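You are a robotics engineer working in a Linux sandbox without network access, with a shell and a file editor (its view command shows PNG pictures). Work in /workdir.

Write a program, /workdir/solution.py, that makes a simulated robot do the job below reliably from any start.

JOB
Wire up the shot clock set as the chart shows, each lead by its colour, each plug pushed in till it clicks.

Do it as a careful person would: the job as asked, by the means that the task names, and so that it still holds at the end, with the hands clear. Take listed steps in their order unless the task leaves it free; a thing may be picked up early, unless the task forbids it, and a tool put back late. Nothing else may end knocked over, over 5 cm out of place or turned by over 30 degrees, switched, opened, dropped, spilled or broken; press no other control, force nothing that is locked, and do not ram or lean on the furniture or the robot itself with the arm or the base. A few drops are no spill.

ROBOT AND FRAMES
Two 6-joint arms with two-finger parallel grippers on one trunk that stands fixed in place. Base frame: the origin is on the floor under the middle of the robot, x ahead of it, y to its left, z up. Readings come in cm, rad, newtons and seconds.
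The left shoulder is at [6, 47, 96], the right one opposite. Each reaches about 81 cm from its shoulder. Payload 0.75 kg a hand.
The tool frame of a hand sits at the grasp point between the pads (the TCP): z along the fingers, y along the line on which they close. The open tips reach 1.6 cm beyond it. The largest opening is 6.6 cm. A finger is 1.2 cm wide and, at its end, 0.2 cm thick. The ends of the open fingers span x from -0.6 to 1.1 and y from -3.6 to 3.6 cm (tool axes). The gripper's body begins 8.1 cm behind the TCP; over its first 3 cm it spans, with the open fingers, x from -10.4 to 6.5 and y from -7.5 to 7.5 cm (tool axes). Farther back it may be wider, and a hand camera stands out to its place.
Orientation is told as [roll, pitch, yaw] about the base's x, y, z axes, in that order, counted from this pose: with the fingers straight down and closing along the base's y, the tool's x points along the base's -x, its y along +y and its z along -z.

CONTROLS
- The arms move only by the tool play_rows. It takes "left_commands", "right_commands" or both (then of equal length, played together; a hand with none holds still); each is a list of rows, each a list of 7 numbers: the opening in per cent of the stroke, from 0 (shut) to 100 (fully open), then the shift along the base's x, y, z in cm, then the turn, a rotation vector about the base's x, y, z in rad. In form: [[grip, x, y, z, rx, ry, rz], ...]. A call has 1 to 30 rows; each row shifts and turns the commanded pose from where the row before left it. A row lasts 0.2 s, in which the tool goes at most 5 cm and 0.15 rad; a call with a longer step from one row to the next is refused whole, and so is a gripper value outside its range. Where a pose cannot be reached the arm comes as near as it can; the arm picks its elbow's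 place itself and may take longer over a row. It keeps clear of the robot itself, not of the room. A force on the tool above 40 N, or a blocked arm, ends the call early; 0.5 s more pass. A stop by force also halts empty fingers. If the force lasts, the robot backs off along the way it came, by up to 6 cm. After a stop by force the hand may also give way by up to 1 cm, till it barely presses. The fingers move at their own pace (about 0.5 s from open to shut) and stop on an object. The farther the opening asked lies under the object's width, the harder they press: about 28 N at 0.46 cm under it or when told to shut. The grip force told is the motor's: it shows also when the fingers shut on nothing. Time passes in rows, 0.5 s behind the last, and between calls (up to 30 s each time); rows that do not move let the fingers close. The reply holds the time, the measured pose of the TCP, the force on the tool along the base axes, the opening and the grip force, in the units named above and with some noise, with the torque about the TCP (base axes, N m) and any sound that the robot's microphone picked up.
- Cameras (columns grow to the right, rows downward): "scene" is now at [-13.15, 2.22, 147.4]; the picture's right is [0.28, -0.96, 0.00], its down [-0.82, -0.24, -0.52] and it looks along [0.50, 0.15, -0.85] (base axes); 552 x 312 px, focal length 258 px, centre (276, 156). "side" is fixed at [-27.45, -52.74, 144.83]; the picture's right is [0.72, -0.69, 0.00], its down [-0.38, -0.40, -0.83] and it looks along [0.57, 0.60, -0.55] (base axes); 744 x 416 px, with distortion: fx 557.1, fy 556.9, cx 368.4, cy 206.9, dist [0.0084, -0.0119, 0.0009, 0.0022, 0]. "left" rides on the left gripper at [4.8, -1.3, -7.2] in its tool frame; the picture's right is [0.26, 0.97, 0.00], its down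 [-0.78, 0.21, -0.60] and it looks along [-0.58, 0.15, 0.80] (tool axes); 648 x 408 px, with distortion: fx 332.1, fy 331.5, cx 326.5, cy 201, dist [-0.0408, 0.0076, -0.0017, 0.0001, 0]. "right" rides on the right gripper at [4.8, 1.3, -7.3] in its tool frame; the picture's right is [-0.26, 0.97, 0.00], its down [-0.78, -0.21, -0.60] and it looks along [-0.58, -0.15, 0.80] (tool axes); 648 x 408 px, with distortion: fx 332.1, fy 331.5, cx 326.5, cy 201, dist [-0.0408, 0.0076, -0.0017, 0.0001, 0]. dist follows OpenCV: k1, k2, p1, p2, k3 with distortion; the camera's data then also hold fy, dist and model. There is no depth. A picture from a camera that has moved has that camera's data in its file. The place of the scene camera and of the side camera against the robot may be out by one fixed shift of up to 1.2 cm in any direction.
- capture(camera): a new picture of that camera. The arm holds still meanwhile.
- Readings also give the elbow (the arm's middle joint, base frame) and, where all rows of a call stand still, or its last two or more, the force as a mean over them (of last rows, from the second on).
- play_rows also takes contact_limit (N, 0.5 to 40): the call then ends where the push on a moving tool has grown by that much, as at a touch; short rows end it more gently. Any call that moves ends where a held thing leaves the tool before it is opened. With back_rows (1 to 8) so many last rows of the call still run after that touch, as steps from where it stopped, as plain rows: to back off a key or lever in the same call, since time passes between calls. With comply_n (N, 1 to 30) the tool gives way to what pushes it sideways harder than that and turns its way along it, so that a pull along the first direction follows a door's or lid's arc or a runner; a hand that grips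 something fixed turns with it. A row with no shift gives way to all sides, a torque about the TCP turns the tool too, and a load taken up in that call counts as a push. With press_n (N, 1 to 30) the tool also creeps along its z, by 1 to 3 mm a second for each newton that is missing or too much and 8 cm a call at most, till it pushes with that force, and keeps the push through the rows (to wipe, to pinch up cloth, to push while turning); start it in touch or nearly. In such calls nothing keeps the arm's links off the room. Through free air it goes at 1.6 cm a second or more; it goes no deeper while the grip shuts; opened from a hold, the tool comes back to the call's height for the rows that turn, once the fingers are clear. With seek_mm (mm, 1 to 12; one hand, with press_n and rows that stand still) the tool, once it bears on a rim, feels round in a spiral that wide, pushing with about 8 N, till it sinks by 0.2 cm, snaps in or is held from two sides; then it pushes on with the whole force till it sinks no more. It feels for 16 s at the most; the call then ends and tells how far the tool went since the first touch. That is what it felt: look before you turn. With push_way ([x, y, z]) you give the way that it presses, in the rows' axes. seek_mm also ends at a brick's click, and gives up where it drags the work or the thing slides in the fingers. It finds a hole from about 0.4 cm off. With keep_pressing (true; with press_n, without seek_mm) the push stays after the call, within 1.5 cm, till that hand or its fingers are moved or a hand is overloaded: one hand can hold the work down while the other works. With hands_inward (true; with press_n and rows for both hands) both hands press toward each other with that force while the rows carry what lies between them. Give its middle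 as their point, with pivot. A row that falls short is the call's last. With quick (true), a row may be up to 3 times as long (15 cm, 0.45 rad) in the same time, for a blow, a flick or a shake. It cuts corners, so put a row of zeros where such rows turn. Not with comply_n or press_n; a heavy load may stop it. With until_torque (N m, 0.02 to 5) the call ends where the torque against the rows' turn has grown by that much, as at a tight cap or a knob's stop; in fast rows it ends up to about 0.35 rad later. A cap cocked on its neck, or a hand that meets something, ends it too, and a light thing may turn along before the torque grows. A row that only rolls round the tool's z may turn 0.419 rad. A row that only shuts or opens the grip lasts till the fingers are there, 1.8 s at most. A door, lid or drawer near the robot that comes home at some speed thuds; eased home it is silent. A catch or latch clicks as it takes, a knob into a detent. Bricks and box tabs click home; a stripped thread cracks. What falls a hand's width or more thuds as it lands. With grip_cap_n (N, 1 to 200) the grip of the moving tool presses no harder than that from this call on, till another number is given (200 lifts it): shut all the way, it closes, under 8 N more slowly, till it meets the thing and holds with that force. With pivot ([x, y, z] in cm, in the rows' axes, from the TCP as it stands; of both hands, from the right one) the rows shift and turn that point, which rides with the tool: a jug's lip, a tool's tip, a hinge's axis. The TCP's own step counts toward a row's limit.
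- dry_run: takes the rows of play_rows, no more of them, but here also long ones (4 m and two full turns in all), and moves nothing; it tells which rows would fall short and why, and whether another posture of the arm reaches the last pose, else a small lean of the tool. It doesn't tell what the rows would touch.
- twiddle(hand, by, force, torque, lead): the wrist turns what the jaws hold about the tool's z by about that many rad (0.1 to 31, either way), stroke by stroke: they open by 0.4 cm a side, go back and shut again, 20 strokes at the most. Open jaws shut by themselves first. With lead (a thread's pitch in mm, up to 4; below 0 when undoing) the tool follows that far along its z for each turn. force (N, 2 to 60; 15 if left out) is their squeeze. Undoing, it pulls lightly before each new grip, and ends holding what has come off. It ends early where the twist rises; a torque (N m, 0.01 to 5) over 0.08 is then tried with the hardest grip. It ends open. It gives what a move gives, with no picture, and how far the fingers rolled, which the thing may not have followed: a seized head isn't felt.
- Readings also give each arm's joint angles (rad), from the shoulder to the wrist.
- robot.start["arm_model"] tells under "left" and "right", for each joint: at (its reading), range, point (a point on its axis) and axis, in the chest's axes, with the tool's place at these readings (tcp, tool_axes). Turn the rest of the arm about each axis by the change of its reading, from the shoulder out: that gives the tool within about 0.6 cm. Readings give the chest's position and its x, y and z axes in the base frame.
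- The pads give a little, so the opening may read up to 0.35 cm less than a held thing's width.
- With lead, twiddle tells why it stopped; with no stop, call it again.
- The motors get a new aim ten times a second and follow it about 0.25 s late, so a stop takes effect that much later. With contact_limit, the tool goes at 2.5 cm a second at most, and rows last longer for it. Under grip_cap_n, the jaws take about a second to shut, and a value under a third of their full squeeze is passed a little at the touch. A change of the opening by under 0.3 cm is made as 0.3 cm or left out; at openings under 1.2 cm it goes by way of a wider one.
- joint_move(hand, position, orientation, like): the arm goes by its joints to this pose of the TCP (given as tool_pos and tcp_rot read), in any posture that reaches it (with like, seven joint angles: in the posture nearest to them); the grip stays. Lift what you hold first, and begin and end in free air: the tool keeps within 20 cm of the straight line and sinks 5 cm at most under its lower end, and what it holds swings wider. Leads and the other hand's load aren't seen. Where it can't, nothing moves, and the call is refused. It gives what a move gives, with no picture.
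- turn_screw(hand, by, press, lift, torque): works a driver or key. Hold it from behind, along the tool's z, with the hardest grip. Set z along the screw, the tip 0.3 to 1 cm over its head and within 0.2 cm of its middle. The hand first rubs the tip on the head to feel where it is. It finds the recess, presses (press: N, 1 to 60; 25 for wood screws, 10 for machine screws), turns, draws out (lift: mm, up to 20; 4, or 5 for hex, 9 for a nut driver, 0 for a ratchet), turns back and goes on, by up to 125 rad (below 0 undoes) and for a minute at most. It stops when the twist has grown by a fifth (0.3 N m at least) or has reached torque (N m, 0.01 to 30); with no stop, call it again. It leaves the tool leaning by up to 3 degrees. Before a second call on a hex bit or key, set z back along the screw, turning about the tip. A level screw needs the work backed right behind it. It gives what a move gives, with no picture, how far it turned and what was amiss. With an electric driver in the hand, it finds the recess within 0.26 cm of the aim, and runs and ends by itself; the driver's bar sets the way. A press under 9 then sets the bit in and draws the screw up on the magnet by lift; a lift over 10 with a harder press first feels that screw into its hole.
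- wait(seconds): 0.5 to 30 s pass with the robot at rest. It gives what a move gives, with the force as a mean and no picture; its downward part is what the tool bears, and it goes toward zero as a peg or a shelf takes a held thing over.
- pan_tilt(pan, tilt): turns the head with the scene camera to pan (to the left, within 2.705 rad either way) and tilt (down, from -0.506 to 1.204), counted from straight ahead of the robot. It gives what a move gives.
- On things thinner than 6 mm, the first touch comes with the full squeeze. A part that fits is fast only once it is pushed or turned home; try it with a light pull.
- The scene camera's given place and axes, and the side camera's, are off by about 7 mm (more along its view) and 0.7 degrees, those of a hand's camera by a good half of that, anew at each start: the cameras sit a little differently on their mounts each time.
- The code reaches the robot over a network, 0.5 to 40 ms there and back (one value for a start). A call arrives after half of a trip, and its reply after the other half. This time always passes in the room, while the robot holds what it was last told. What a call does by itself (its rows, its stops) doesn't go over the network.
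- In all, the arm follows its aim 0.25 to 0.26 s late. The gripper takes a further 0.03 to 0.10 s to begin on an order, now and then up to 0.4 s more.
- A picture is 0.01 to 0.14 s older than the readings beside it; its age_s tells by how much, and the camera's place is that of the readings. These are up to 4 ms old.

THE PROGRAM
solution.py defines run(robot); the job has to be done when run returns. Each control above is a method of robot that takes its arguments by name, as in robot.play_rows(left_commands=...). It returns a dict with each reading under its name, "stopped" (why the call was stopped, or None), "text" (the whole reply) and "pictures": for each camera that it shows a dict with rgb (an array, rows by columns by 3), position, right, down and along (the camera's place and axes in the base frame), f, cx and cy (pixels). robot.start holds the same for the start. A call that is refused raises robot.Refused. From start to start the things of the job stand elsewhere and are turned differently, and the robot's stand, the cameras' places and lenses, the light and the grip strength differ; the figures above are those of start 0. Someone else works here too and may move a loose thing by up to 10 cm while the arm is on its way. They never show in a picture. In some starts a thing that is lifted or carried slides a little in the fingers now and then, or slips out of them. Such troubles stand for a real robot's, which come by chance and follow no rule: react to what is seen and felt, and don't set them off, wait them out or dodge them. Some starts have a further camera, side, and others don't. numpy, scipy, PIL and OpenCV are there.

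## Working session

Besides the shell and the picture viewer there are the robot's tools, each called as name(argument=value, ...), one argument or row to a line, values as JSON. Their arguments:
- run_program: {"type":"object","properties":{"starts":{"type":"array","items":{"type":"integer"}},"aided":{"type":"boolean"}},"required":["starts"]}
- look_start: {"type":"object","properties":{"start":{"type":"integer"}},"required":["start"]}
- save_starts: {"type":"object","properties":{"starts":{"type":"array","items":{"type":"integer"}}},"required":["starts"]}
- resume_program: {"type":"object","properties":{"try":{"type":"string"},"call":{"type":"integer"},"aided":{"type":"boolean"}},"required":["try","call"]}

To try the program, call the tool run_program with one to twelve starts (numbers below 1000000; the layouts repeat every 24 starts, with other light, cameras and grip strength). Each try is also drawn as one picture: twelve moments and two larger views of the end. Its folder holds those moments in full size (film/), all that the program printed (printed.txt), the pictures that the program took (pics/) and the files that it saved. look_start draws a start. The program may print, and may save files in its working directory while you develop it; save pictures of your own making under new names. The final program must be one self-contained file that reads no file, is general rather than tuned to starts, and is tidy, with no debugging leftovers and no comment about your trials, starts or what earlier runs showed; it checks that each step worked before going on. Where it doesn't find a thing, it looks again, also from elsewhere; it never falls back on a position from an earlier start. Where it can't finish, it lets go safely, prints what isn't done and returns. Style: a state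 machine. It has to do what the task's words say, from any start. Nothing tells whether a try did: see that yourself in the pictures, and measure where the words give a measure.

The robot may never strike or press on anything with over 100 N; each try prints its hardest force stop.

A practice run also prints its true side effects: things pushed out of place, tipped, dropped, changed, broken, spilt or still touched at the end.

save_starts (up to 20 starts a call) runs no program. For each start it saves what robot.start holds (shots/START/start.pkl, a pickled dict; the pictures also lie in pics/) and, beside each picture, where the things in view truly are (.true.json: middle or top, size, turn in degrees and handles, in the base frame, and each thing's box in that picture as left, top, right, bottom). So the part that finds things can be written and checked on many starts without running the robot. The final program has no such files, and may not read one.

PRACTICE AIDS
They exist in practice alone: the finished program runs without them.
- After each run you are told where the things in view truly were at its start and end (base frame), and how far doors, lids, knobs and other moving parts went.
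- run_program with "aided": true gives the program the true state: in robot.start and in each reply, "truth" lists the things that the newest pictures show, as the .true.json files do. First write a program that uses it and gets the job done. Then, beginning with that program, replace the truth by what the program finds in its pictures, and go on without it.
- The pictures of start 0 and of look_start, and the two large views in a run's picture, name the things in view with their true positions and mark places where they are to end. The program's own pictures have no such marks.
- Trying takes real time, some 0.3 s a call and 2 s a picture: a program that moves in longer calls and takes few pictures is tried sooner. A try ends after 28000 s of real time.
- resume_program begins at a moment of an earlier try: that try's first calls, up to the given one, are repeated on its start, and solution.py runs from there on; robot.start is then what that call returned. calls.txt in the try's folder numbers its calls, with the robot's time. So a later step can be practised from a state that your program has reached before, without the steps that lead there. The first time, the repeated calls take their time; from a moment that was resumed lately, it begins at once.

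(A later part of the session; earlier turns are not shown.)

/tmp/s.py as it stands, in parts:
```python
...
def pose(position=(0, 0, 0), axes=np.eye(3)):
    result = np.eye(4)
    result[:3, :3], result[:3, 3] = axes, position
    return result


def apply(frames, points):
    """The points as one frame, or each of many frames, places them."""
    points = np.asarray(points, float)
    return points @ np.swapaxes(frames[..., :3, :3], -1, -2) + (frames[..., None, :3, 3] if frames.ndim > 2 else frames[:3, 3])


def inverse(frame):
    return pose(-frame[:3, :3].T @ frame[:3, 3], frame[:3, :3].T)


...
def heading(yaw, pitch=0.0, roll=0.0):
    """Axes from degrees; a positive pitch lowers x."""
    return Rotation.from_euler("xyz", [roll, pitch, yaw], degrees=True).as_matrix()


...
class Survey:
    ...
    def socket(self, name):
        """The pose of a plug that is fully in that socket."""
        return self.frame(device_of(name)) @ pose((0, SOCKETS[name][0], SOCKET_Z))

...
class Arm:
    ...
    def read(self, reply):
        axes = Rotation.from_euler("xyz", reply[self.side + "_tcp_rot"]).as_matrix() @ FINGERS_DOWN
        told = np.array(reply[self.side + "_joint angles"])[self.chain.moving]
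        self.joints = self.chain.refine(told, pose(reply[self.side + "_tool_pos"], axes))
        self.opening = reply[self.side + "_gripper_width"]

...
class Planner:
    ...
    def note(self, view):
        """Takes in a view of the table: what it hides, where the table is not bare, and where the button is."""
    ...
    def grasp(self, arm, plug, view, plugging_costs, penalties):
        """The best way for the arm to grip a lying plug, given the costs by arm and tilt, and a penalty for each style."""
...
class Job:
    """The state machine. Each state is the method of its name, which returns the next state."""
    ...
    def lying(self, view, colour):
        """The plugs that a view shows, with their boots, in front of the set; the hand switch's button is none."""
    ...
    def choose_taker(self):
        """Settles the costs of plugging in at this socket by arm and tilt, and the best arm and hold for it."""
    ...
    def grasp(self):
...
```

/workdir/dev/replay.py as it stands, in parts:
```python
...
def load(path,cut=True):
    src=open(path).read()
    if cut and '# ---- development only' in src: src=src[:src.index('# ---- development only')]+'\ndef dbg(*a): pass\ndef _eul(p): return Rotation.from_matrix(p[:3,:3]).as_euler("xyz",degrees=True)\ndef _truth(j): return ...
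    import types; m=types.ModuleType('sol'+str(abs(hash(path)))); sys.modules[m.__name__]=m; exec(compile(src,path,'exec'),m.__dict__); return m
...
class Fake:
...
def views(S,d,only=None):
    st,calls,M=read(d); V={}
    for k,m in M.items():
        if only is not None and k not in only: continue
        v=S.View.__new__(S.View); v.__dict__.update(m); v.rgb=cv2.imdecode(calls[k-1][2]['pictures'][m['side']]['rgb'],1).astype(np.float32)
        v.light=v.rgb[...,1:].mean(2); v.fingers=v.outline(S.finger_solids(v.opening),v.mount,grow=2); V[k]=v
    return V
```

View /workdir/dev/a.png

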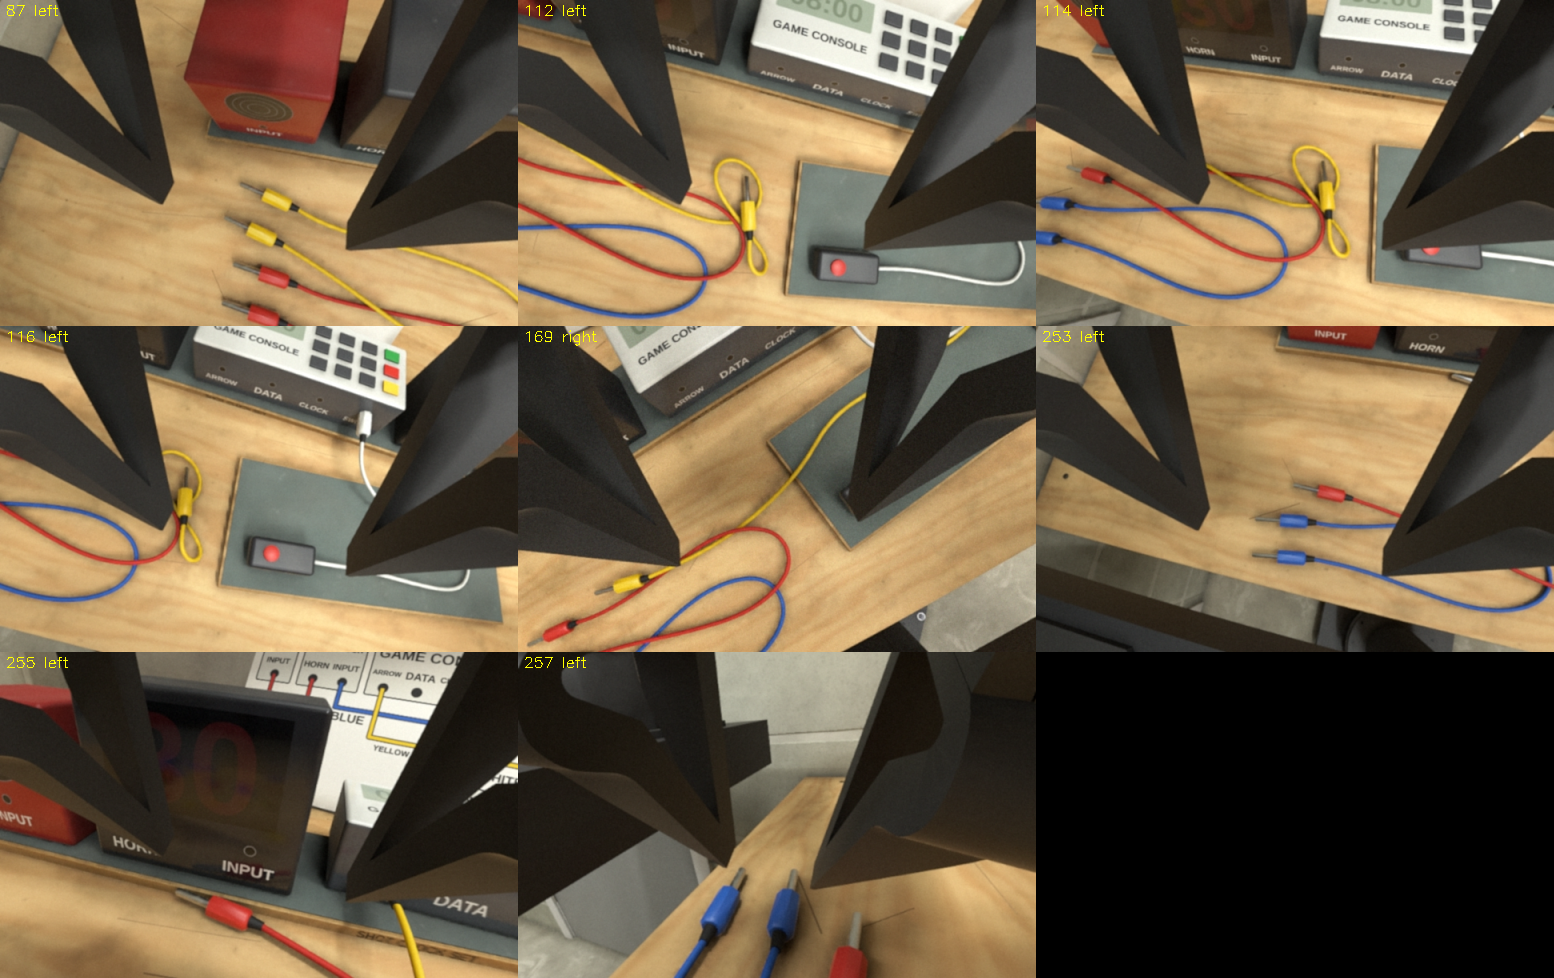

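```bash
cd /workdir && grep -l RESUME dev/*.py; grep -h "^RESUME" dev/*.py | tail -2; sed -n 253,257p runs/036_start157/calls.txt | cut -c1-120; sed -n '/^class Survey/,/def observe/p' src/30_face.py; cat > dev/t9.py <<'E'
import sys,re,glob,time; sys.path.insert(0,'dev')
from replay import *
open('/tmp/s.py','w').write(''.join(open(f).read() for f in sorted(glob.glob('src/*.py')))+'\n# ---- development only')
S=load('/tmp/s.py'); d='runs/036_start157'
J=S.Job(Fake(d)); v=views(S,d,{255})[255]
J.calibration.placed=True; J.calibration.frame=lambda device=None: v.frame
J.planner.note(v); v.clutter*=0; J.planner.clutter=lambda p,vs: np.zeros(p.shape[:-1])
print([ (p[:3,3],S.apply(S.inverse(J.calibration.socket('clock INPUT'))@p,(-1.5,0,0))) for p in J.lying(v,'red')])
J.socket='clock HORN'; J.choose_taker(); J.planner.plugged={'clock INPUT'}
for x,yaw in((-2.3,78),(-3.5,80),(-5,90),(-6.5,90),(-6,0),(-8,0),(-5,45)):
    print(x,yaw,[round(float(J.planner.grasp(J.arms[0],J.calibration.socket('clock INPUT')@S.pose((x,y,73.7-77.6),S.heading(yaw))@S.pose((1.5,0,0)),v,J.costs,0.0).cost),1) for y in(-6,-4,-2,0,2,4,6,8,10,14)])
E
python3 dev/t9.py
```

```text
dev/debug.py
dev/exp6a.py
dev/exp6b.py
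dev/exp9b.py
RESUME=('009_start3',156)
RESUME=('015_start1',95)
253 463.8 s capture
254 471.7 s play_rows
255 471.7 s capture
256 476.0 s play_rows
257 476.0 s capture
class Survey:
    """A Kalman filter for the set's pose, the shifts of its devices and the offsets of the arms' joints."""

    SET = slice(0, 6)
    JOINTS = {"left": slice(6, 12), "right": slice(12, 18)}
    SHIFTS = {device: slice(18 + 3 * i, 21 + 3 * i) for i, device in enumerate(DEVICES)}
    SET_SPREAD = np.array([2.0, 2.5, 0.15, 0.004, 0.008, 0.06])
    JOINT_SPREAD = np.tile(np.radians([0.8, 0.7, 0.6, 2.5, 2.0, 2.5]), 2)
    SHIFT_SPREAD = np.tile([0.01, 0.01, 0.001], len(DEVICES))
    DRIFT = np.r_[0.01, 0.01, 0.002, 0.00005, 0.0002, 0.0002, JOINT_SPREAD / 40, SHIFT_SPREAD / 5]
    PLAY = np.repeat([0.06, 0.005], 3)  # of the hand, anew in each view

    def __init__(self):
        self.labels = {socket: Label(socket) for socket in SOCKETS}
        self.state, self.covariance = np.zeros(len(self.DRIFT)), None
        self.placed = self.trusted = False

    def restart(self, place):
        """Takes a rough place of the set, and doubts all else."""
        shift_spread = self.SHIFT_SPREAD * (40 if self.placed else 1)
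        self.state[self.SET] = (*place, 0, 0, 0, 0)
        self.covariance = np.diag(np.r_[self.SET_SPREAD, self.JOINT_SPREAD, shift_spread] ** 2)
        self.placed = True

    def doubt(self, part, spread):
        """Allows that a part of the state has changed by about that much."""
        self.covariance[part, part] += np.diag(np.square(spread))

    def frame(self, device=None, state=None):
        """The set's frame, or that frame as a device has carried it along."""
        state = self.state if state is None else state
        frame = pose(state[:3] + (0, 0, SOCKET_Z), turn(state[3:6])) @ pose((0, 0, -SOCKET_Z))
        if device is None:
            return frame
        x, y, yaw = state[self.SHIFTS[device]]
        middle = np.mean(DEVICES[device], axis=0)
        return frame @ pose(middle + (x, y, 0), turn((0, 0, yaw))) @ pose(-middle)

    def socket(self, name):
        """The pose of a plug that is fully in that socket."""
        return self.frame(device_of(name)) @ pose((0, SOCKETS[name][0], SOCKET_Z))

    def observe(self, arm, view, hidden, widely=False):
[(array([49.42, 15.49, 73.75]), array([-2.24,  0.49, -3.8 ]))]
-2.3 78 [8.4, 7.6, 7.2, 8.1, 10.7, 11.0, 7.7, 7.0, 7.1, 7.4]
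-3.5 80 [5.9, 4.5, 3.9, 5.5, 10.5, 9.3, 5.4, 4.9, 4.1, 4.1]
-5 90 [6.2, 5.3, 4.2, 6.3, 8.7, 7.4, 5.7, 3.6, 3.3, 3.3]
-6.5 90 [5.8, 4.6, 3.6, 4.1, 5.5, 5.3, 4.1, 2.1, 2.0, 2.0]
-6 0 [0.6, 0.6, 0.6, 0.6, 0.6, 0.6, 0.6, 0.7, 0.9, 1.1]
-8 0 [0.6, 0.6, 0.6, 0.6, 0.6, 0.6, 0.7, 0.7, 0.9, 1.1]
-5 45 [2.0, 1.6, 1.3, 1.2, 3.8, 2.6, 1.0, 0.5, 0.5, 0.6]
```

```bash
cd /workdir && ls -la . src dev old && wc -l src/* solution.py && cat src/70_job.py
```

```text
.:
total 128
drwxr-xr-x  10 agent agent  4096 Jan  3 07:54 .
drwxr-xr-x  22 root  root   4096 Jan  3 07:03 ..
drwxr-xr-x   2 agent agent  4096 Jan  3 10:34 __pycache__
drwxr-xr-x   2 agent agent  4096 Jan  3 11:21 dev
drwxr-xr-x   9 agent agent  4096 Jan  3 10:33 old
drwxr-xr-x   2 agent agent  4096 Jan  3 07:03 pics
drwxr-xr-x 133 agent agent  4096 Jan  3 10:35 runs
drwxr-xr-x  42 agent agent  4096 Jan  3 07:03 shots
-rw-r--r--   1 agent agent 88119 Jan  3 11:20 solution.py
drwxr-xr-x   2 agent agent  4096 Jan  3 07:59 src
drwxr-xr-x   3 agent agent  4096 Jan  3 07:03 start0

dev:
total 27384
drwxr-xr-x  2 agent agent    4096 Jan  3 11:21 .
drwxr-xr-x 10 agent agent    4096 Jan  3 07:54 ..
-rw-r--r--  1 agent agent 1862794 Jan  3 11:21 a.png
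-rw-r--r--  1 agent agent  681697 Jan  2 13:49 a1.png
-rw-r--r--  1 agent agent  603280 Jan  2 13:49 a2.png
-rw-r--r--  1 agent agent 1705070 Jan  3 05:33 b.png
-rw-r--r--  1 agent agent    2369 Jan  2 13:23 ba.py
-rw-r--r--  1 agent agent    1342 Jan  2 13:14 base.py
-rw-r--r--  1 agent agent     796 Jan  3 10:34 blue.py
-rwxr-xr-x  1 agent agent      95 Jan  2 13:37 build.sh
-rw-r--r--  1 agent agent    1122 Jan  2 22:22 c1.py
-rw-r--r--  1 agent agent     446 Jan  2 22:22 c2.py
-rw-r--r--  1 agent agent    1558 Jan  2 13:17 cam.py
-rw-r--r--  1 agent agent   86058 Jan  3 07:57 cand.py
-rw-r--r--  1 agent agent     746 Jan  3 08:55 cl.py
-rw-r--r--  1 agent agent     630 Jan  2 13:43 crop.py
-rw-r--r--  1 agent agent    3056 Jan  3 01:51 debug.py
-rw-r--r--  1 agent agent    2273 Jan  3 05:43 e1.py
-rw-r--r--  1 agent agent     375 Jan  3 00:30 ed.py
-rw-r--r--  1 agent agent    2698 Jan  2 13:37 exp1.py
-rw-r--r--  1 agent agent    4320 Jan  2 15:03 exp10a.py
-rw-r--r--  1 agent agent     412 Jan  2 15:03 exp10b.py
-rw-r--r--  1 agent agent    1047 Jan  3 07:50 exp11.py
-rw-r--r--  1 agent agent     104 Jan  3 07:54 exp12.py
-rw-r--r--  1 agent agent    1139 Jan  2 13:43 exp2.py
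-rw-r--r--  1 agent agent    3929 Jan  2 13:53 exp3.py
-rw-r--r--  1 agent agent    4319 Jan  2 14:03 exp4.py
-rw-r--r--  1 agent agent     733 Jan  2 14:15 exp5.py
-rw-r--r--  1 agent agent    4390 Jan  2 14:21 exp6a.py
-rw-r--r--  1 agent agent    1121 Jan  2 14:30 exp6b.py
-rw-r--r--  1 agent agent    4235 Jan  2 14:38 exp7.py
-rw-r--r--  1 agent agent    4236 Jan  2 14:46 exp8.py
-rw-r--r--  1 agent agent    4237 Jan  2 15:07 exp9a.py
-rw-r--r--  1 agent agent     541 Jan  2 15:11 exp9b.py
-rw-r--r--  1 agent agent    1759 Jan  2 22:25 f1.py
-rw-r--r--  1 agent agent     845 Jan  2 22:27 f2.py
-rw-r--r--  1 agent agent    6879 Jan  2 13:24 face.py
-rw-r--r--  1 agent agent    1174 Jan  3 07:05 final.py
-rw-r--r--  1 agent agent    3448 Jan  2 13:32 fing.py
-rw-r--r--  1 agent agent     636 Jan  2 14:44 flex.py
-rw-r--r--  1 agent agent     597 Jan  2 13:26 fr.py
-rw-r--r--  1 agent agent    1003 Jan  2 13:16 geo.py
-rw-r--r--  1 agent agent     938 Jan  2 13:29 grip.py
-rw-r--r--  1 agent agent     660 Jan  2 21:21 h1.py
-rw-r--r--  1 agent agent    1324 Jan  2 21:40 h2.py
-rw-r--r--  1 agent agent     977 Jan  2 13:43 j1.py
-rw-r--r--  1 agent agent    1304 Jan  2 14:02 j2.py
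-rw-r--r--  1 agent agent     775 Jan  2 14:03 j3.py
-rw-r--r--  1 agent agent    1175 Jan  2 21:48 k1.py
-rw-r--r--  1 agent agent     856 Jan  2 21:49 k2.py
-rw-r--r--  1 agent agent    1114 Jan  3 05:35 k3.py
-rw-r--r--  1 agent agent    2185 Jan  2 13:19 kin.py
-rw-r--r--  1 agent agent    1624 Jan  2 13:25 km.py
-rw-r--r--  1 agent agent     414 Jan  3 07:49 last.py
-rw-r--r--  1 agent agent     739 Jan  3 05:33 lay.py
-rw-r--r--  1 agent agent    1015 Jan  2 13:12 m.py
-rw-r--r--  1 agent agent     780 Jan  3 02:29 m1.py
-rw-r--r--  1 agent agent     742 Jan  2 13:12 m2.py
-rw-r--r--  1 agent agent     623 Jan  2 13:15 mont.py
-rw-r--r--  1 agent agent     378 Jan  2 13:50 p1.py
-rw-r--r--  1 agent agent    1443 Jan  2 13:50 p2.py
-rw-r--r--  1 agent agent     945 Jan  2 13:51 p3.py
-rw-r--r--  1 agent agent     674 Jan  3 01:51 pp.py
-rwxr-xr-x  1 agent agent     165 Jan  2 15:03 pushes.sh
-rw-r--r--  1 agent agent     831 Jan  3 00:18 r1.py
-rw-r--r--  1 agent agent    1333 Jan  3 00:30 r2.py
-rw-r--r--  1 agent agent    1710 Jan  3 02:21 r3.py
-rw-r--r--  1 agent agent     898 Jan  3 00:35 r4.py
-rw-r--r--  1 agent agent     772 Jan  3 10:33 red.py
-rw-r--r--  1 agent agent    2601 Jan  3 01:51 replay.py
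-rw-r--r--  1 agent agent  187482 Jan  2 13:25 res.pkl
-rw-r--r--  1 agent agent    1082 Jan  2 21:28 s1.py
-rw-r--r--  1 agent agent    1951 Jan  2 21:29 s2.py
-rw-r--r--  1 agent agent 2677405 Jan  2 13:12 scene0.png
-rw-r--r--  1 agent agent 2741751 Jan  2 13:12 scene1.png
-rw-r--r--  1 agent agent 2669898 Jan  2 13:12 scene2.png
-rw-r--r--  1 agent agent 2740224 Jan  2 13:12 scene3.png
-rw-r--r--  1 agent agent    1498 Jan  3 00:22 seat.py
-rw-r--r--  1 agent agent    1102 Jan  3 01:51 show.py
-rw-r--r--  1 agent agent 2866700 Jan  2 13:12 side0.png
-rw-r--r--  1 agent agent 2927349 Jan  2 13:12 side1.png
-rw-r--r--  1 agent agent 2947275 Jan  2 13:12 side2.png
-rw-r--r--  1 agent agent 2959468 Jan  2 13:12 side3.png
-rw-r--r--  1 agent agent     801 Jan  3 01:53 stg.py
-rw-r--r--  1 agent agent     599 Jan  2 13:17 t1.py
-rw-r--r--  1 agent agent    1153 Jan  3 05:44 t5.py
-rw-r--r--  1 agent agent    1539 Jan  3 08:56 t6.py
-rw-r--r--  1 agent agent    1047 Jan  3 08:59 t7.py
-rw-r--r--  1 agent agent    1008 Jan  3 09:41 t8.py
-rw-r--r--  1 agent agent     912 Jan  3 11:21 t9.py
-rw-r--r--  1 agent agent    1065 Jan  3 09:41 top.py
-rwxr-xr-x  1 agent agent     249 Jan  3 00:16 tr.sh
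-rw-r--r--  1 agent agent     564 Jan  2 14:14 tr2.py
-rw-r--r--  1 agent agent     530 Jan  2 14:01 truth.py
-rw-r--r--  1 agent agent    1287 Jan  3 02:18 y1.py

old:
total 208
drwxr-xr-x  9 agent agent  4096 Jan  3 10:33 .
drwxr-xr-x 10 agent agent  4096 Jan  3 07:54 ..
-rw-r--r--  1 agent agent 85895 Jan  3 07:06 final_v1.py
-rw-r--r--  1 agent agent 88119 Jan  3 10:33 final_v2.py
drwxr-xr-x  2 agent agent  4096 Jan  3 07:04 src_v1
drwxr-xr-x  2 agent agent  4096 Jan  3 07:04 src_v2
drwxr-xr-x  2 agent agent  4096 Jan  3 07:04 src_v3
drwxr-xr-x  2 agent agent  4096 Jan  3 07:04 src_v4
drwxr-xr-x  2 agent agent  4096 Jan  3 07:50 src_v5
drwxr-xr-x  2 agent agent  4096 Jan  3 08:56 src_v6
drwxr-xr-x  2 agent agent  4096 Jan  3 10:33 src_v7

src:
total 104
drwxr-xr-x  2 agent agent  4096 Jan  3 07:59 .
drwxr-xr-x 10 agent agent  4096 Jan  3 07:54 ..
-rw-r--r--  1 agent agent  4526 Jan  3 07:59 10_geometry.py
-rw-r--r--  1 agent agent  7254 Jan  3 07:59 20_camera.py
-rw-r--r--  1 agent agent 11695 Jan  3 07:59 30_face.py
-rw-r--r--  1 agent agent 11731 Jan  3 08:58 40_plug.py
-rw-r--r--  1 agent agent 11588 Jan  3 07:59 50_arm.py
-rw-r--r--  1 agent agent 14940 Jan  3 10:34 60_room.py
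-rw-r--r--  1 agent agent 28301 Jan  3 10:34 70_job.py
   138 src/10_geometry.py
   137 src/20_camera.py
   219 src/30_face.py
   211 src/40_plug.py
   216 src/50_arm.py
   255 src/60_room.py
   558 src/70_job.py
  1715 solution.py
  3449 total
# ---------------------------------------------------------------------------- the job

class State(Enum):
    LOCATE = auto()  # find the set with the head camera
    SURVEY = auto()  # calibrate the arms on the labels
    CHOOSE = auto()  # take the next socket
    SEARCH = auto()  # find a plug of its colour and a grip for it
    SCOUT = auto()  # look at where the plug is to go
    GRASP = auto()
    STAGE = auto()  # lay the plug down for the other hand or a better grip
    CARRY = auto()
    DOCK = auto()  # bring the tip into the socket
    SEAT = auto()  # push and twist till it clicks
    RELEASE = auto()
    REGRIP = auto()  # take hold again of a plug that is not home
    RECOVER = auto()
    INSPECT = auto()
    FINISH = auto()
    DONE = auto()


class Job:
    """The state machine. Each state is the method of its name, which returns the next state."""

    TRIES = 12
    HEAD_TURNS = [(0.1, 0.85), (0.4, 0.8), (-0.2, 0.75), (0.25, 0.6)]
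    SURVEY_VIEWS = {  # (y on the set, distance, yaw, tilt)
        "left": [(29, 31, 0, 5), (16, 21, 15, 25), (3, 26, -15, 10), (31, 21, 0, 25)],
        "right": [(-16, 31, 0, 5), (-7, 21, 0, 25), (-2, 26, 25, 10), (-27, 21, 0, 25)]}
    DOCK_OFFSETS = [(0, 0), (0, -0.18), (0, 0.18), (0.18, 0), (-0.18, 0), (0, -0.34), (0, 0.34)]
    FIRMEST = {"horn": 11.5, "clock": 10.5, "console": 14.0, "arrow": 11.5}  # N; a device slides under more

    def __init__(self, robot):
        self.robot = robot
        self.calibration = Survey()
        self.planner = Planner(self.calibration)
        self.arms = [Arm(robot, side, self.calibration) for side in ("left", "right")]
        self.arm = self.arms[0]  # the one at work; the other is parked
        self.seated, self.tries, self.pushes = set(), Counter(), Counter()  # by socket
        self.snags = Counter()  # by colour
        self.surveys = self.inspections = 0
        self.last_seen = {}  # colour: where a plug of it lay
        self.stacked = set()  # (upper, lower) colours of leads of which one lay with a plug on the other
        self.letdowns = []  # poses at which a close look found no plug
        self.penalties = 0.0  # for each style of grip, after grips like it have failed
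        self.socket = self.plan = self.costs = self.taker = self.best_hold = None
        self.trouble = None  # the state in which the last setback came, and that setback
        self.hold = None  # the held plug's pose in the tool frame
        self.roll, self.offset = 0.0, (0, 0)

    def run(self):
        state = State.LOCATE
        while state is not State.DONE:
            dbg(state.name, self.socket, self.arm.side)
            try:
                state = getattr(self, state.name.lower())()
            except (Setback, self.robot.Refused, ValueError, cv2.error) as setback:  # the last two: a fit broke down
                print(f"{state.name.lower()}, {self.socket or 'the set'}: {setback}")
                dbg('SETBACK', setback)
                if state in (State.RECOVER, State.FINISH):
                    state = State.CHOOSE if state is State.RECOVER else State.DONE
                else:
                    state, self.trouble = State.RECOVER, (state, setback)
        undone = [f"{socket} ({colour})" for socket, colour in WIRING.items() if socket not in self.seated]
        print("Not done: " + ", ".join(undone) if undone else "All plugs are home.")

    # ------------------------------------------------------------------------ moving and looking

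    @property
    def colour(self):
        return WIRING[self.socket]

    def park(self, arm):
        joints = arm.chain.posture(pose((30, arm.chain.points[0, 1], 104), FINGERS_DOWN))
        if np.abs(joints - arm.joints).max() > 0.1:
            arm.follow(self.planner.route(arm, joints, self.hold if arm is self.arm else None), 4.0)

    def travel(self, arm, joints):
        """Takes an arm to a posture, after the other one has made room."""
        for other in self.arms:
            if other is not arm:
                self.park(other)
        self.arm = arm
        if np.abs(joints - arm.joints).max() > 0.02:
            arm.follow(self.planner.route(arm, joints, self.hold), 4.0 if self.hold is None else 2.5)

    def look_at(self, point, distance, yaw, tilt, arms=None):
        """A view of a point, taken with the open hand that gets it most easily."""
        options = [(*self.planner.vantage(arm, point, distance, yaw, tilt), arm) for arm in arms or self.arms]
        cost, joints, arm = min(options, key=lambda option: option[0] + (option[2] is not self.arm))
        if cost == np.inf:
            return None
        arm.grip = 100.0
        self.travel(arm, joints)
        return arm.look()

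    def look_down(self, point, yaw=0, arms=None):
        view = self.look_at((*point[:2], TABLE_Z), 30, yaw, -27, arms)
        if view is not None:
            self.planner.note(view)
            self.planner.overviews.append(view)
            untouched = set(WIRING.values()) - {WIRING[socket] for socket in self.tries}
            for colour in untouched:
                for plug in self.lying(view, colour):
                    self.last_seen[colour] = plug[:3, 3]
                    self.stacked |= {(colour, other) for other in untouched - {colour} if runs_under(view, other, plug)}
                    dbg('    stacked', self.stacked)
        return view

    def lying(self, view, colour):
        """The plugs that a view shows, with their boots, in front of the set; the hand switch's button is none."""
        sight, button = Sight(view, view.pose, colour, view.hidden), self.planner.button
        plugs = []
        for plug in find_lying(sight):
            middle = apply(plug, (-1.5, 0, 0))
            x, y, _ = apply(inverse(self.calibration.frame()), middle)
            at_button = button is not None and np.linalg.norm((middle - button)[:2]) < 2
            if -45 < x < 6 and abs(y) < 62 and sight.boot(plug) > 0.08 and not at_button:
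                plugs.append(plug)
        return plugs

    def read_labels(self, view, widely=False):
        """Learns from the labels in a view, and counts the marks that it saw by socket."""
        hidden = view.fingers.copy()
        plugs = [self.calibration.socket(name) for name in self.planner.plugged]
        if self.hold is not None:
            plugs.append(self.arm.tool @ self.hold)
        hidden |= view.outline([apply(plug, PARTS[part]) for plug in plugs for part in ("barrel", "boot")], grow=2)
        if self.hold is not None:
            hidden |= view.outline([apply(plugs[-1], PARTS["pin"])], grow=1)
        seen = self.calibration.observe(self.arm, view, hidden, widely)
        dbg('    labels', dict(seen), self.calibration.state[:3], np.degrees(self.calibration.state[3:6]), np.degrees(self.arm.offsets).round(1), self.calibration.state[18:].reshape(4, 3)[:, :2].ravel())
        return seen

    def doubt_device(self, spread):
        self.calibration.doubt(Survey.SHIFTS[device_of(self.socket)], (spread, spread / 2, spread / 10))

    def find_device(self, view, doubt):
        """Whether the view shows where the socket's device is, which may have moved by about so much."""
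        self.doubt_device(doubt)
        for widely in (False, True):
            seen = self.read_labels(view, widely)
            if sum(count for socket, count in seen.items() if device_of(socket) == device_of(self.socket)) > 1:
                return True
        return False

    def check_hold(self, view):
        """Finds out how the plug sits in the fingers."""
        if self.arm.opening < 0.9:
            self.hold = None
            raise Setback("the plug has slipped out")
        sight = Sight(view, self.arm.mount, self.colour, view.near_finger)
        hold = find_near(sight, self.hold, SLIPS, HELD_SPREAD)
        if hold is None:
            raise Setback("the plug is not seen in the fingers")
        self.hold = hold
< truncated lines 304-402 >
...her = find_near(sight, plug, STRAYS, LYING_SPREAD)
        dbg('    partly hidden', None if other is None else other[:3, 3])
        if other is not None:
            return sight, other
        self.penalties += kinship(self.plan.style)
        self.letdowns.append(plug)
        raise Setback("the plug is no longer where it was seen")

    def choose_taker(self):
        """Settles the costs of plugging in at this socket by arm and tilt, and the best arm and hold for it."""
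        self.costs = costs = {(arm, tilt): self.planner.twist(arm, self.socket, inverse(grip_pose(tilt)))[0] + TILTS[tilt]
                              for arm, tilt in product(self.arms, TILTS)}
        dbg('    takers', {(arm.side, tilt): round(float(cost), 2) for (arm, tilt), cost in costs.items() if cost < np.inf})
        if min(costs.values()) == np.inf:
            raise Setback("no arm reaches the socket")
        self.taker, tilt = min(costs, key=costs.get)
        self.best_hold = inverse(grip_pose(tilt))

    # ------------------------------------------------------------------------ the states

    def locate(self):
        self.surveys += 1
        self.calibration.trusted = False
        for arm in self.arms:
            self.park(arm)
        for pan, tilt in self.HEAD_TURNS:
            self.robot.pan_tilt(pan=pan, tilt=tilt)
            place = find_horn(View(self.robot.capture(camera="scene")["pictures"]["scene"]))
            if place is not None:
                self.calibration.restart(place)
                return State.SURVEY
        raise Setback("the set is not in sight")

    def survey(self):
        for arm in self.arms:
            for y in (34, 20, 44):
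                view = self.look_down(apply(self.calibration.frame(), (-20, y * np.sign(arm.chain.points[0, 1]), 0)), arms=[arm])
                mount = view and fit_mount([view], arm.opening, arm.nominal_mount)
                if mount is not None:
                    arm.mount = mount
                    break
            good = 0
            for y, *way in self.SURVEY_VIEWS[arm.side]:
                view = self.look_at(apply(self.calibration.frame(), (0, y, LABEL_Z)), *way, arms=[arm])
                good += view is not None and self.read_labels(view, widely=True).total() > 0
            if good < 2:
                raise Setback(f"the {arm.side} camera does not find the labels")
        self.planner.overviews.clear()
        self.calibration.trusted = True
        return State.CHOOSE

    def choose(self):
        if not self.calibration.trusted:
            return State.LOCATE if self.surveys < 5 else State.FINISH
        due = [socket for socket, colour in WIRING.items()
               if socket not in self.seated and self.tries[socket] < self.TRIES and self.snags[colour] < 3]
        if not due:
            return State.INSPECT if self.inspections < 3 else State.FINISH
        covered = {lower for upper, lower in self.stacked if any(WIRING[name] == upper for name in due)}
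        socket = min(due, key=lambda name: (self.tries[name] // 4, WIRING[name] in covered))
        if socket != self.socket:
            self.socket, self.penalties = socket, 0.0
        self.tries[socket] += 1
        return State.REGRIP if socket in self.planner.plugged else State.SEARCH

    def search(self):
        self.choose_taker()
        frame = self.calibration.frame()
        start = self.last_seen.get(self.colour, self.calibration.socket(self.socket)[:3, 3])
        stations = [apply(frame, (-17, y, 0)) for y in range(-42, 55, 12)]
        stations.sort(key=lambda station: abs(station[1] - start[1]))
        looks = [(start - (3, 0, 0), 0)] * (self.colour in self.last_seen) + [(station, 0) for station in stations]
        looks += [(station + (x, 6, 0), yaw) for station in stations for x, yaw in ((7, 30), (-7, -30))]
        loose = sum(colour == self.colour and socket not in self.planner.plugged for socket, colour in WIRING.items())
        options, patience = [], 3
        for point, yaw in looks:
            view = self.look_down(point, yaw)
            for plug in self.lying(view, self.colour) if view else []:
                doubt = 3 * sum(is_near(plug, other, 1.0) for other in self.letdowns)
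                options += [self.planner.grasp(arm, plug, view, self.costs, self.penalties + doubt) for arm in self.arms]
                dbg('    options', *[(g.arm.side, round(float(g.cost), 2), STYLES[g.style].tolist(), bool(g.direct)) for g in options[-2:] if g.cost < np.inf])
                self.last_seen[self.colour] = plug[:3, 3]
            plugs = np.array([grasp.plug for grasp in options])
            if any(grasp.cost < np.inf for grasp in options):
                patience -= 1
                if loose == 1 or np.ptp(plugs[:, :3, 3], axis=0).max() > 1.5 or not patience:
                    self.plan = min(options, key=lambda grasp: grasp.cost + (loose > 1) * crossing_cost(grasp.plug, plugs))
                    return State.SCOUT
        self.tries[self.socket] += 2
        raise Setback(f"no {self.colour} plug is found that can be gripped")

    def scout(self):
        arm = self.plan.arm
        if not self.plan.direct:
            tool = self.planner.spot(arm, inverse(grip_pose(STYLES[self.plan.style, 0])), self.taker, self.best_hold, self.socket)
            self.look_down(tool[:3, 3], arms=[arm])
            return State.GRASP
        for distance, tilt, doubt in ((19, 25, 0.05), (21, 10, 0.5), (28, 5, 3.0)):
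            view = self.look_at(apply(self.calibration.socket(self.socket), (0, 0, -1)), distance, 0, tilt, [arm])
            self.doubt_device(doubt)
            if view and self.read_labels(view, widely=doubt > 0.1)[self.socket] >= 3:
                return State.GRASP
        self.calibration.trusted = False
        raise Setback("the socket is not where it was")

    def grasp(self):
        arm = self.plan.arm
        arm.grip = 100 * 3.0 / arm.STROKE
        for loyalty in (0.8, np.inf):  # the close view may call for a grip at other angles, once
            self.travel(arm, arm.posture(backed(self.plan.tool, 7)))
            far, plug = self.sight_plug(self.plan.plug)
            alike = np.all(STYLES[:, :3] == STYLES[self.plan.style, :3], axis=1)
            self.plan = self.planner.grasp(arm, plug, far.view, self.costs, self.penalties + np.where(alike, 0, loyalty))
            dbg('    replan', round(float(self.plan.cost), 2), STYLES[self.plan.style].tolist(), bool(self.plan.direct))
            if self.plan.cost == np.inf:
                raise Setback("there is no room to grip the plug")
            if alike[self.plan.style]:
                break
        plan = self.plan
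        tilt, _, yaw, along, opening = STYLES[plan.style]
        self.penalties += 2.5 * kinship(plan.style)
        arm.glide(backed(plan.tool, 3.4))
        arm.creep(backed(plan.tool, 2.5), gain=1.0)
        view = arm.look()
        near = Sight(view, view.pose, self.colour, view.fingers | other_leads(view, self.colour))
        plan.plug = fit_plug([far, near], plan.plug, LYING_SPREAD)[0]
        dbg('    plug', plan.plug[:3, 3], _eul(plan.plug))
        if fit_plug([near], plan.plug, LYING_SPREAD / 4, rough=False)[1] < 0.5:
            raise Setback("the plug is no longer where it was seen")
        self.last_seen[self.colour] = plan.plug[:3, 3]
        arm.grip = 100 * opening / arm.STROKE
        self.close_on(plan.tool, yaw)
        self.hold = inverse(grip_pose(tilt, along=along))
        arm.glide(backed(arm.tool, 7), 1.0)
        if arm.opening > 1.6:
            raise Hindrance("the fingers have caught more than the plug")
        self.check_hold(arm.look())
        return State.CARRY if plan.direct else State.STAGE

    def stage(self):
        arm = self.arm
        tool = self.planner.spot(arm, self.hold, self.taker, self.best_hold, self.socket)
        plug = tool @ squared(self.hold)
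        self.travel(arm, arm.posture(backed(tool, 7)))
        with suppress(Setback):
            self.check_hold(arm.look())
        if self.hold is None:
            raise Setback("the plug has slipped out")
        tool = plug @ inverse(squared(self.hold))
        arm.glide(shifted(tool, (0, 0, 1.8)))
        for height in (1.2, 0.8, 0.4, 0.1):
            arm.creep(shifted(tool, (0, 0, height)))
            if height < 1 and arm.tool[2, 3] > tool[2, 3] + height + 0.3:  # it has come down on something
                break
        self.let_go(7)
        self.last_seen[self.colour], self.penalties = plug[:3, 3], 0.0
        return State.CHOOSE

    def carry(self):
        arm = self.arm
        cost, self.roll = self.planner.twist(arm, self.socket, self.hold)
        dbg('    twist', round(cost, 2), self.roll)
        if cost == np.inf or not self.well_held():
            return State.STAGE
        self.offset = (0, 0)
        self.travel(arm, arm.posture(self.at_depth(-5)))
        view = arm.look()
        self.check_hold(view)
        self.read_labels(view)
        cost, self.roll = self.planner.twist(arm, self.socket, self.hold)
        if cost == np.inf or not self.well_held():
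            return State.STAGE
        arm.glide(self.at_depth(-4.5, TWIST))
        for twists, gain in (((TWIST, -TWIST), 0.8), ((-TWIST, 0), 0.5)):  # learns the joints' bias for the twisting
            arm.follow(self.strokes((-4.5, -4.5), twists), 1.0, gain)
        return State.DOCK

    def dock(self):
        arm = self.arm
        for self.offset in self.DOCK_OFFSETS:
            arm.follow(self.strokes((self.depth(), -3.0), (0, 0)), 1.5, gain=0.0)
            for depth in (-2.5, -2.0, -1.5, -1.0, -0.65, -0.4):
                arm.creep(self.at_depth(depth))
                if depth in (-2.0, -1.0):
                    view = arm.look()
                    self.check_hold(view)
                    self.read_labels(view)
            if not self.well_held():
                raise Setback("the plug has slid in the fingers")
            lead, way = arm.aim - arm.wanted + 0.5 * (arm.wanted - arm.joints), self.calibration.socket(self.socket)[:3, 0]
            for force in (0, 0, 1.5, 3, 4.5, 6, 7, 7):
                joints = arm.reach(shifted(self.at_depth(self.depth() + (0.2 if force else 0.35)), (0, 0, 0.03)))
                arm.steer([joints + lead + arm.give(joints, force * way)], 0.6)
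                if self.depth() > 0.75:
                    self.planner.plugged.add(self.socket)
                    return State.SEAT
            print(f"dock, {self.socket}: the tip missed the hole")
        raise Setback("the tip does not find the hole")

    def seat(self):
        """Twisting eases the plug in under a push that is too light to slide the device."""
        arm, firmest = self.arm, self.FIRMEST[device_of(self.socket)]
        self.pushes[self.socket] += 1
        arm.clicked, force = False, 3.0
        depths = [self.push(0.3, (0, TWIST), force)]
        while not arm.clicked and depths[-1] < PIN_LENGTH + 1.0 and len(depths) < 30:
            loose = depths[-1] < 1.6
            depths.append(self.push(0.45 if loose else 0.22, (TWIST, -TWIST, TWIST), force))
            lacking = (0.4 if loose else 0.2) - (depths[-1] - depths[-2])
            force = np.clip(force + (5 if loose else 10) * lacking, -2, firmest)
            if len(depths) % 7 == 0 and not arm.clicked:
                self.check_hold(arm.look())
                depths = list(np.add(depths, self.depth() - depths[-1]))
                if not self.well_held() or (force == firmest and depths[-1] - depths[-5] < 0.08):
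                    break
        depth = self.push(0.1, (TWIST, -TWIST, 0) if arm.clicked else (TWIST, 0), force - 1)
        if arm.clicked:
            self.seated.add(self.socket)
        self.calibration.state[Survey.SHIFTS[device_of(self.socket)]][0] += max(depth - PIN_LENGTH - 0.15, 0)
        return State.RELEASE

    def release(self):
        self.arm.relax()
        self.let_go(5)
        self.arm.set_opening(self.arm.STROKE)
        view = self.arm.look()
        depth = self.depth_seen(view) if self.find_device(view, 0.4) else None
        self.arm.glide(backed(self.arm.tool, 3))
        self.judge(depth or self.examine())
        return State.CHOOSE

    def judge(self, depth):
        """Books what is known of the socket, given how deep its plug is seen to be."""
        if depth is None:
            self.seated.discard(self.socket)
            self.planner.plugged.discard(self.socket)
        elif depth < PIN_LENGTH - 0.45:
            self.seated.discard(self.socket)
        elif depth > PIN_LENGTH - 0.2 and self.pushes[self.socket] > 1:
            self.seated.add(self.socket)

    def regrip(self):
        self.choose_taker()
        arm = self.taker
        self.roll, self.offset = self.planner.twist(arm, self.socket, self.best_hold)[1], (0, 0)
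        depth = self.examine()
        if depth is None:
            self.judge(depth)
            return State.SEARCH

        def tool():
            return plugging(self.calibration.socket(self.socket), self.best_hold, depth, self.roll)

        arm.grip = 100 * 3.0 / arm.STROKE
        self.travel(arm, arm.posture(backed(tool(), 6)))
        arm.glide(backed(tool(), 3.4))
        arm.creep(backed(tool(), 2.5), gain=1.0)
        view = arm.look()
        self.read_labels(view)
        depth = self.depth_seen(view) or depth
        self.close_on(tool())
        self.hold = self.best_hold
        self.check_hold(arm.look())
        return State.SEAT

    def recover(self):
        """Gets the hand empty and out into free air."""
        arm, (state, setback) = self.arm, self.trouble
        with suppress(Setback):
            arm.relax()
        if self.hold is not None and arm.opening < 0.9:
            self.last_seen[self.colour] = arm.tool[:3, 3]
        elif self.hold is not None and self.socket not in self.planner.plugged:
            if state is State.DOCK:
                with suppress(Setback):
                    arm.glide(arm.tool @ self.hold @ pose((-4, 0, 0)) @ inverse(self.hold))
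            elif isinstance(setback, Hindrance):
                self.snags[self.colour] += 1
            if state is State.DOCK or not (state is State.STAGE or isinstance(setback, Hindrance)):
                return State.STAGE
            self.put_back()
        self.hold = None
        if arm.opening < 2.0:
            arm.set_opening(2.4)
        if arm.tool[2, 3] < SOCKET_Z + 3:
            arm.glide(backed(arm.tool, 6))
        return State.CHOOSE

    def inspect(self):
        self.inspections += 1
        before = set(self.seated)
        for self.socket in sorted(before, key=lambda name: -SOCKETS[name][0]):
            with suppress(Setback):
                self.judge(self.examine())
        return State.FINISH if self.seated == before else State.CHOOSE

    def finish(self):
        for arm in sorted(self.arms, key=lambda arm: arm is not self.arm):
            self.park(arm)
        return State.DONE


def run(robot):
    Job(robot).run()
```

```bash
cd /workdir && sed -n 150,260p src/70_job.py
```

```text
            self.hold = None
            raise Setback("the plug has slipped out")
        sight = Sight(view, self.arm.mount, self.colour, view.near_finger)
        hold = find_near(sight, self.hold, SLIPS, HELD_SPREAD)
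        if hold is None:
            raise Setback("the plug is not seen in the fingers")
        self.hold = hold
        dbg('    hold', apply(GRIPS[0] @ hold, [3, 0, 0]), _eul(GRIPS[0] @ hold), self.arm.opening)

    def well_held(self):
        """Whether the pads have the plug by its barrel, and not at their very ends."""
        along = (PINCH[0] - self.hold[0, 3]) / self.hold[0, 0]
        return -2.75 < along < -0.8 and -0.3 < apply(self.hold, (along, 0, 0))[2] < 1.6

    def depth_seen(self, view):
        """How deep the view shows a plug in the socket, or None."""
        socket = self.calibration.socket(self.socket)
        plug = find_near(Sight(view, view.pose, self.colour, view.fingers), socket, DEPTHS, PLUGGED_SPREAD)
        dbg('    depth seen', None if plug is None else apply(inverse(socket) @ plug, (PIN_LENGTH, 0, 0)))
        return None if plug is None else apply(inverse(socket) @ plug, (PIN_LENGTH, 0, 0))[0]

    def examine(self):
        """How deep a plug is in the socket, or None if the views that show the socket show no plug."""
        shown = False
        for yaw, tilt, doubt in ((0, 15, 0.1), (30, 20, 0.3), (-30, 20, 0.6), (0, 35, 1.0)):
            view = self.look_at(apply(self.calibration.socket(self.socket), (-1, 0, 0)), 17, yaw, tilt)
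            if view is not None and self.find_device(view, 0.1 if shown else doubt):
                shown, depth = True, self.depth_seen(view)
                if depth is not None:
                    return depth
        if not shown:
            raise Setback("the socket is not seen")
        return None

    def at_depth(self, depth, twist=0.0):
        return plugging(self.calibration.socket(self.socket), self.hold, depth, self.roll + twist, self.offset)

    def depth(self):
        """How deep the held plug's tip is in the socket, as far as the arm can tell."""
        dbg('      tip', apply(inverse(self.calibration.socket(self.socket)) @ self.arm.tool @ self.hold, (PIN_LENGTH, 0, 0)) + (PIN_LENGTH - 3, 0, 0), _truth(self))
        return apply(inverse(self.calibration.socket(self.socket)) @ self.arm.tool @ self.hold, (PIN_LENGTH, 0, 0))[0]

    def strokes(self, depths, twists):
        """The path on which the held plug goes evenly from one depth to another while it turns through the twists."""
        twists = np.hstack([twists[0], *(np.linspace(a, b, 2 + abs(b - a) // 7)[1:] for a, b in zip(twists, twists[1:]))])
        return np.array([self.arm.reach(self.at_depth(*step)) for step in zip(np.linspace(*depths, len(twists)), twists)])

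    def push(self, advance, twists, force):
        """Turns the plug through the twists while pushing it. Gives its depth after that."""
        depth = self.depth()
        self.arm.drive(self.strokes((depth, depth + advance), twists), 1.0, force * self.calibration.socket(self.socket)[:3, 0])
        dbg('    stroke', round(float(force), 1), twists)
        return self.depth()

    def let_go(self, distance):
        """Opens the fingers and draws them back."""
        self.hold = None
        self.arm.set_opening(3.0)
        self.arm.glide(backed(self.arm.tool, distance))

    def put_back(self):
        """Takes the held plug down to where it lay, or else straight down."""
        arm = self.arm
        try:
            if np.linalg.norm(arm.tool[:3, 3] - self.plan.tool[:3, 3]) > 8:
                self.travel(arm, arm.posture(backed(self.plan.tool, 5)))
            arm.glide(shifted(self.plan.tool, (0, 0, 0.7)))
        except Setback:
            with suppress(Setback):
                arm.follow(self.planner.lowering(arm, self.hold))

    def close_on(self, tool, skew=0.0):
        """Brings the open fingers down round a plug that lies so many degrees askew to them, and shuts them."""
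        arm, nudge = self.arm, self.arm.give(self.arm.joints, 4 * tool[:3, 2])

        def short(joints):
            return -apply(inverse(tool), arm.place(joints)[:3, 3])[2]

        slack = 0.55 + short(arm.joints) - short(arm.joints + nudge)
        for distance in (1.6, 0.9, 0.4, 0.0):
            arm.creep(backed(tool, distance))
            if short(arm.joints) > distance + slack:
                raise Hindrance("something is in the way of the fingers")
        for opening in (arm.opening, 1.7):  # a joint may stick, or a leaning hand's lower finger stand on the table
            if short(arm.joints) > 0.25:
                arm.set_opening(opening)
                arm.steer([arm.aim + nudge], 0.6)
                dbg('    nudged', opening, short(arm.joints))
        if short(arm.joints) > 0.6:
            raise Hindrance("something is in the way of the fingers")
        arm.set_opening(0)
        dbg('    closed', arm.opening)
        if not 1.15 < arm.opening < 1.55 + 0.8 * abs(np.tan(np.radians(skew))):  # the board may keep it askew
            raise Setback(f"the fingers closed on {arm.opening} cm, not on the plug")

    def sight_plug(self, plug):
        """A close look at a lying plug that was seen before, and its pose in that."""
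        view = self.arm.look()
        self.planner.note(view)
        elsewhere = ~view.outline([apply(plug, box_corners((-7, -3, -1), (5, 3, 1)))])
        sight = Sight(view, view.pose, self.colour, view.fingers | elsewhere)
        for other in find_lying(sight):
            if is_near(plug, other, 2.0):
                return sight, other
        sight = Sight(view, view.pose, self.colour, view.fingers | other_leads(view, self.colour))
        other = find_near(sight, plug, STRAYS, LYING_SPREAD)
        dbg('    partly hidden', None if other is None else other[:3, 3])
        if other is not None:
            return sight, other
        self.penalties += kinship(self.plan.style)
        self.letdowns.append(plug)
```

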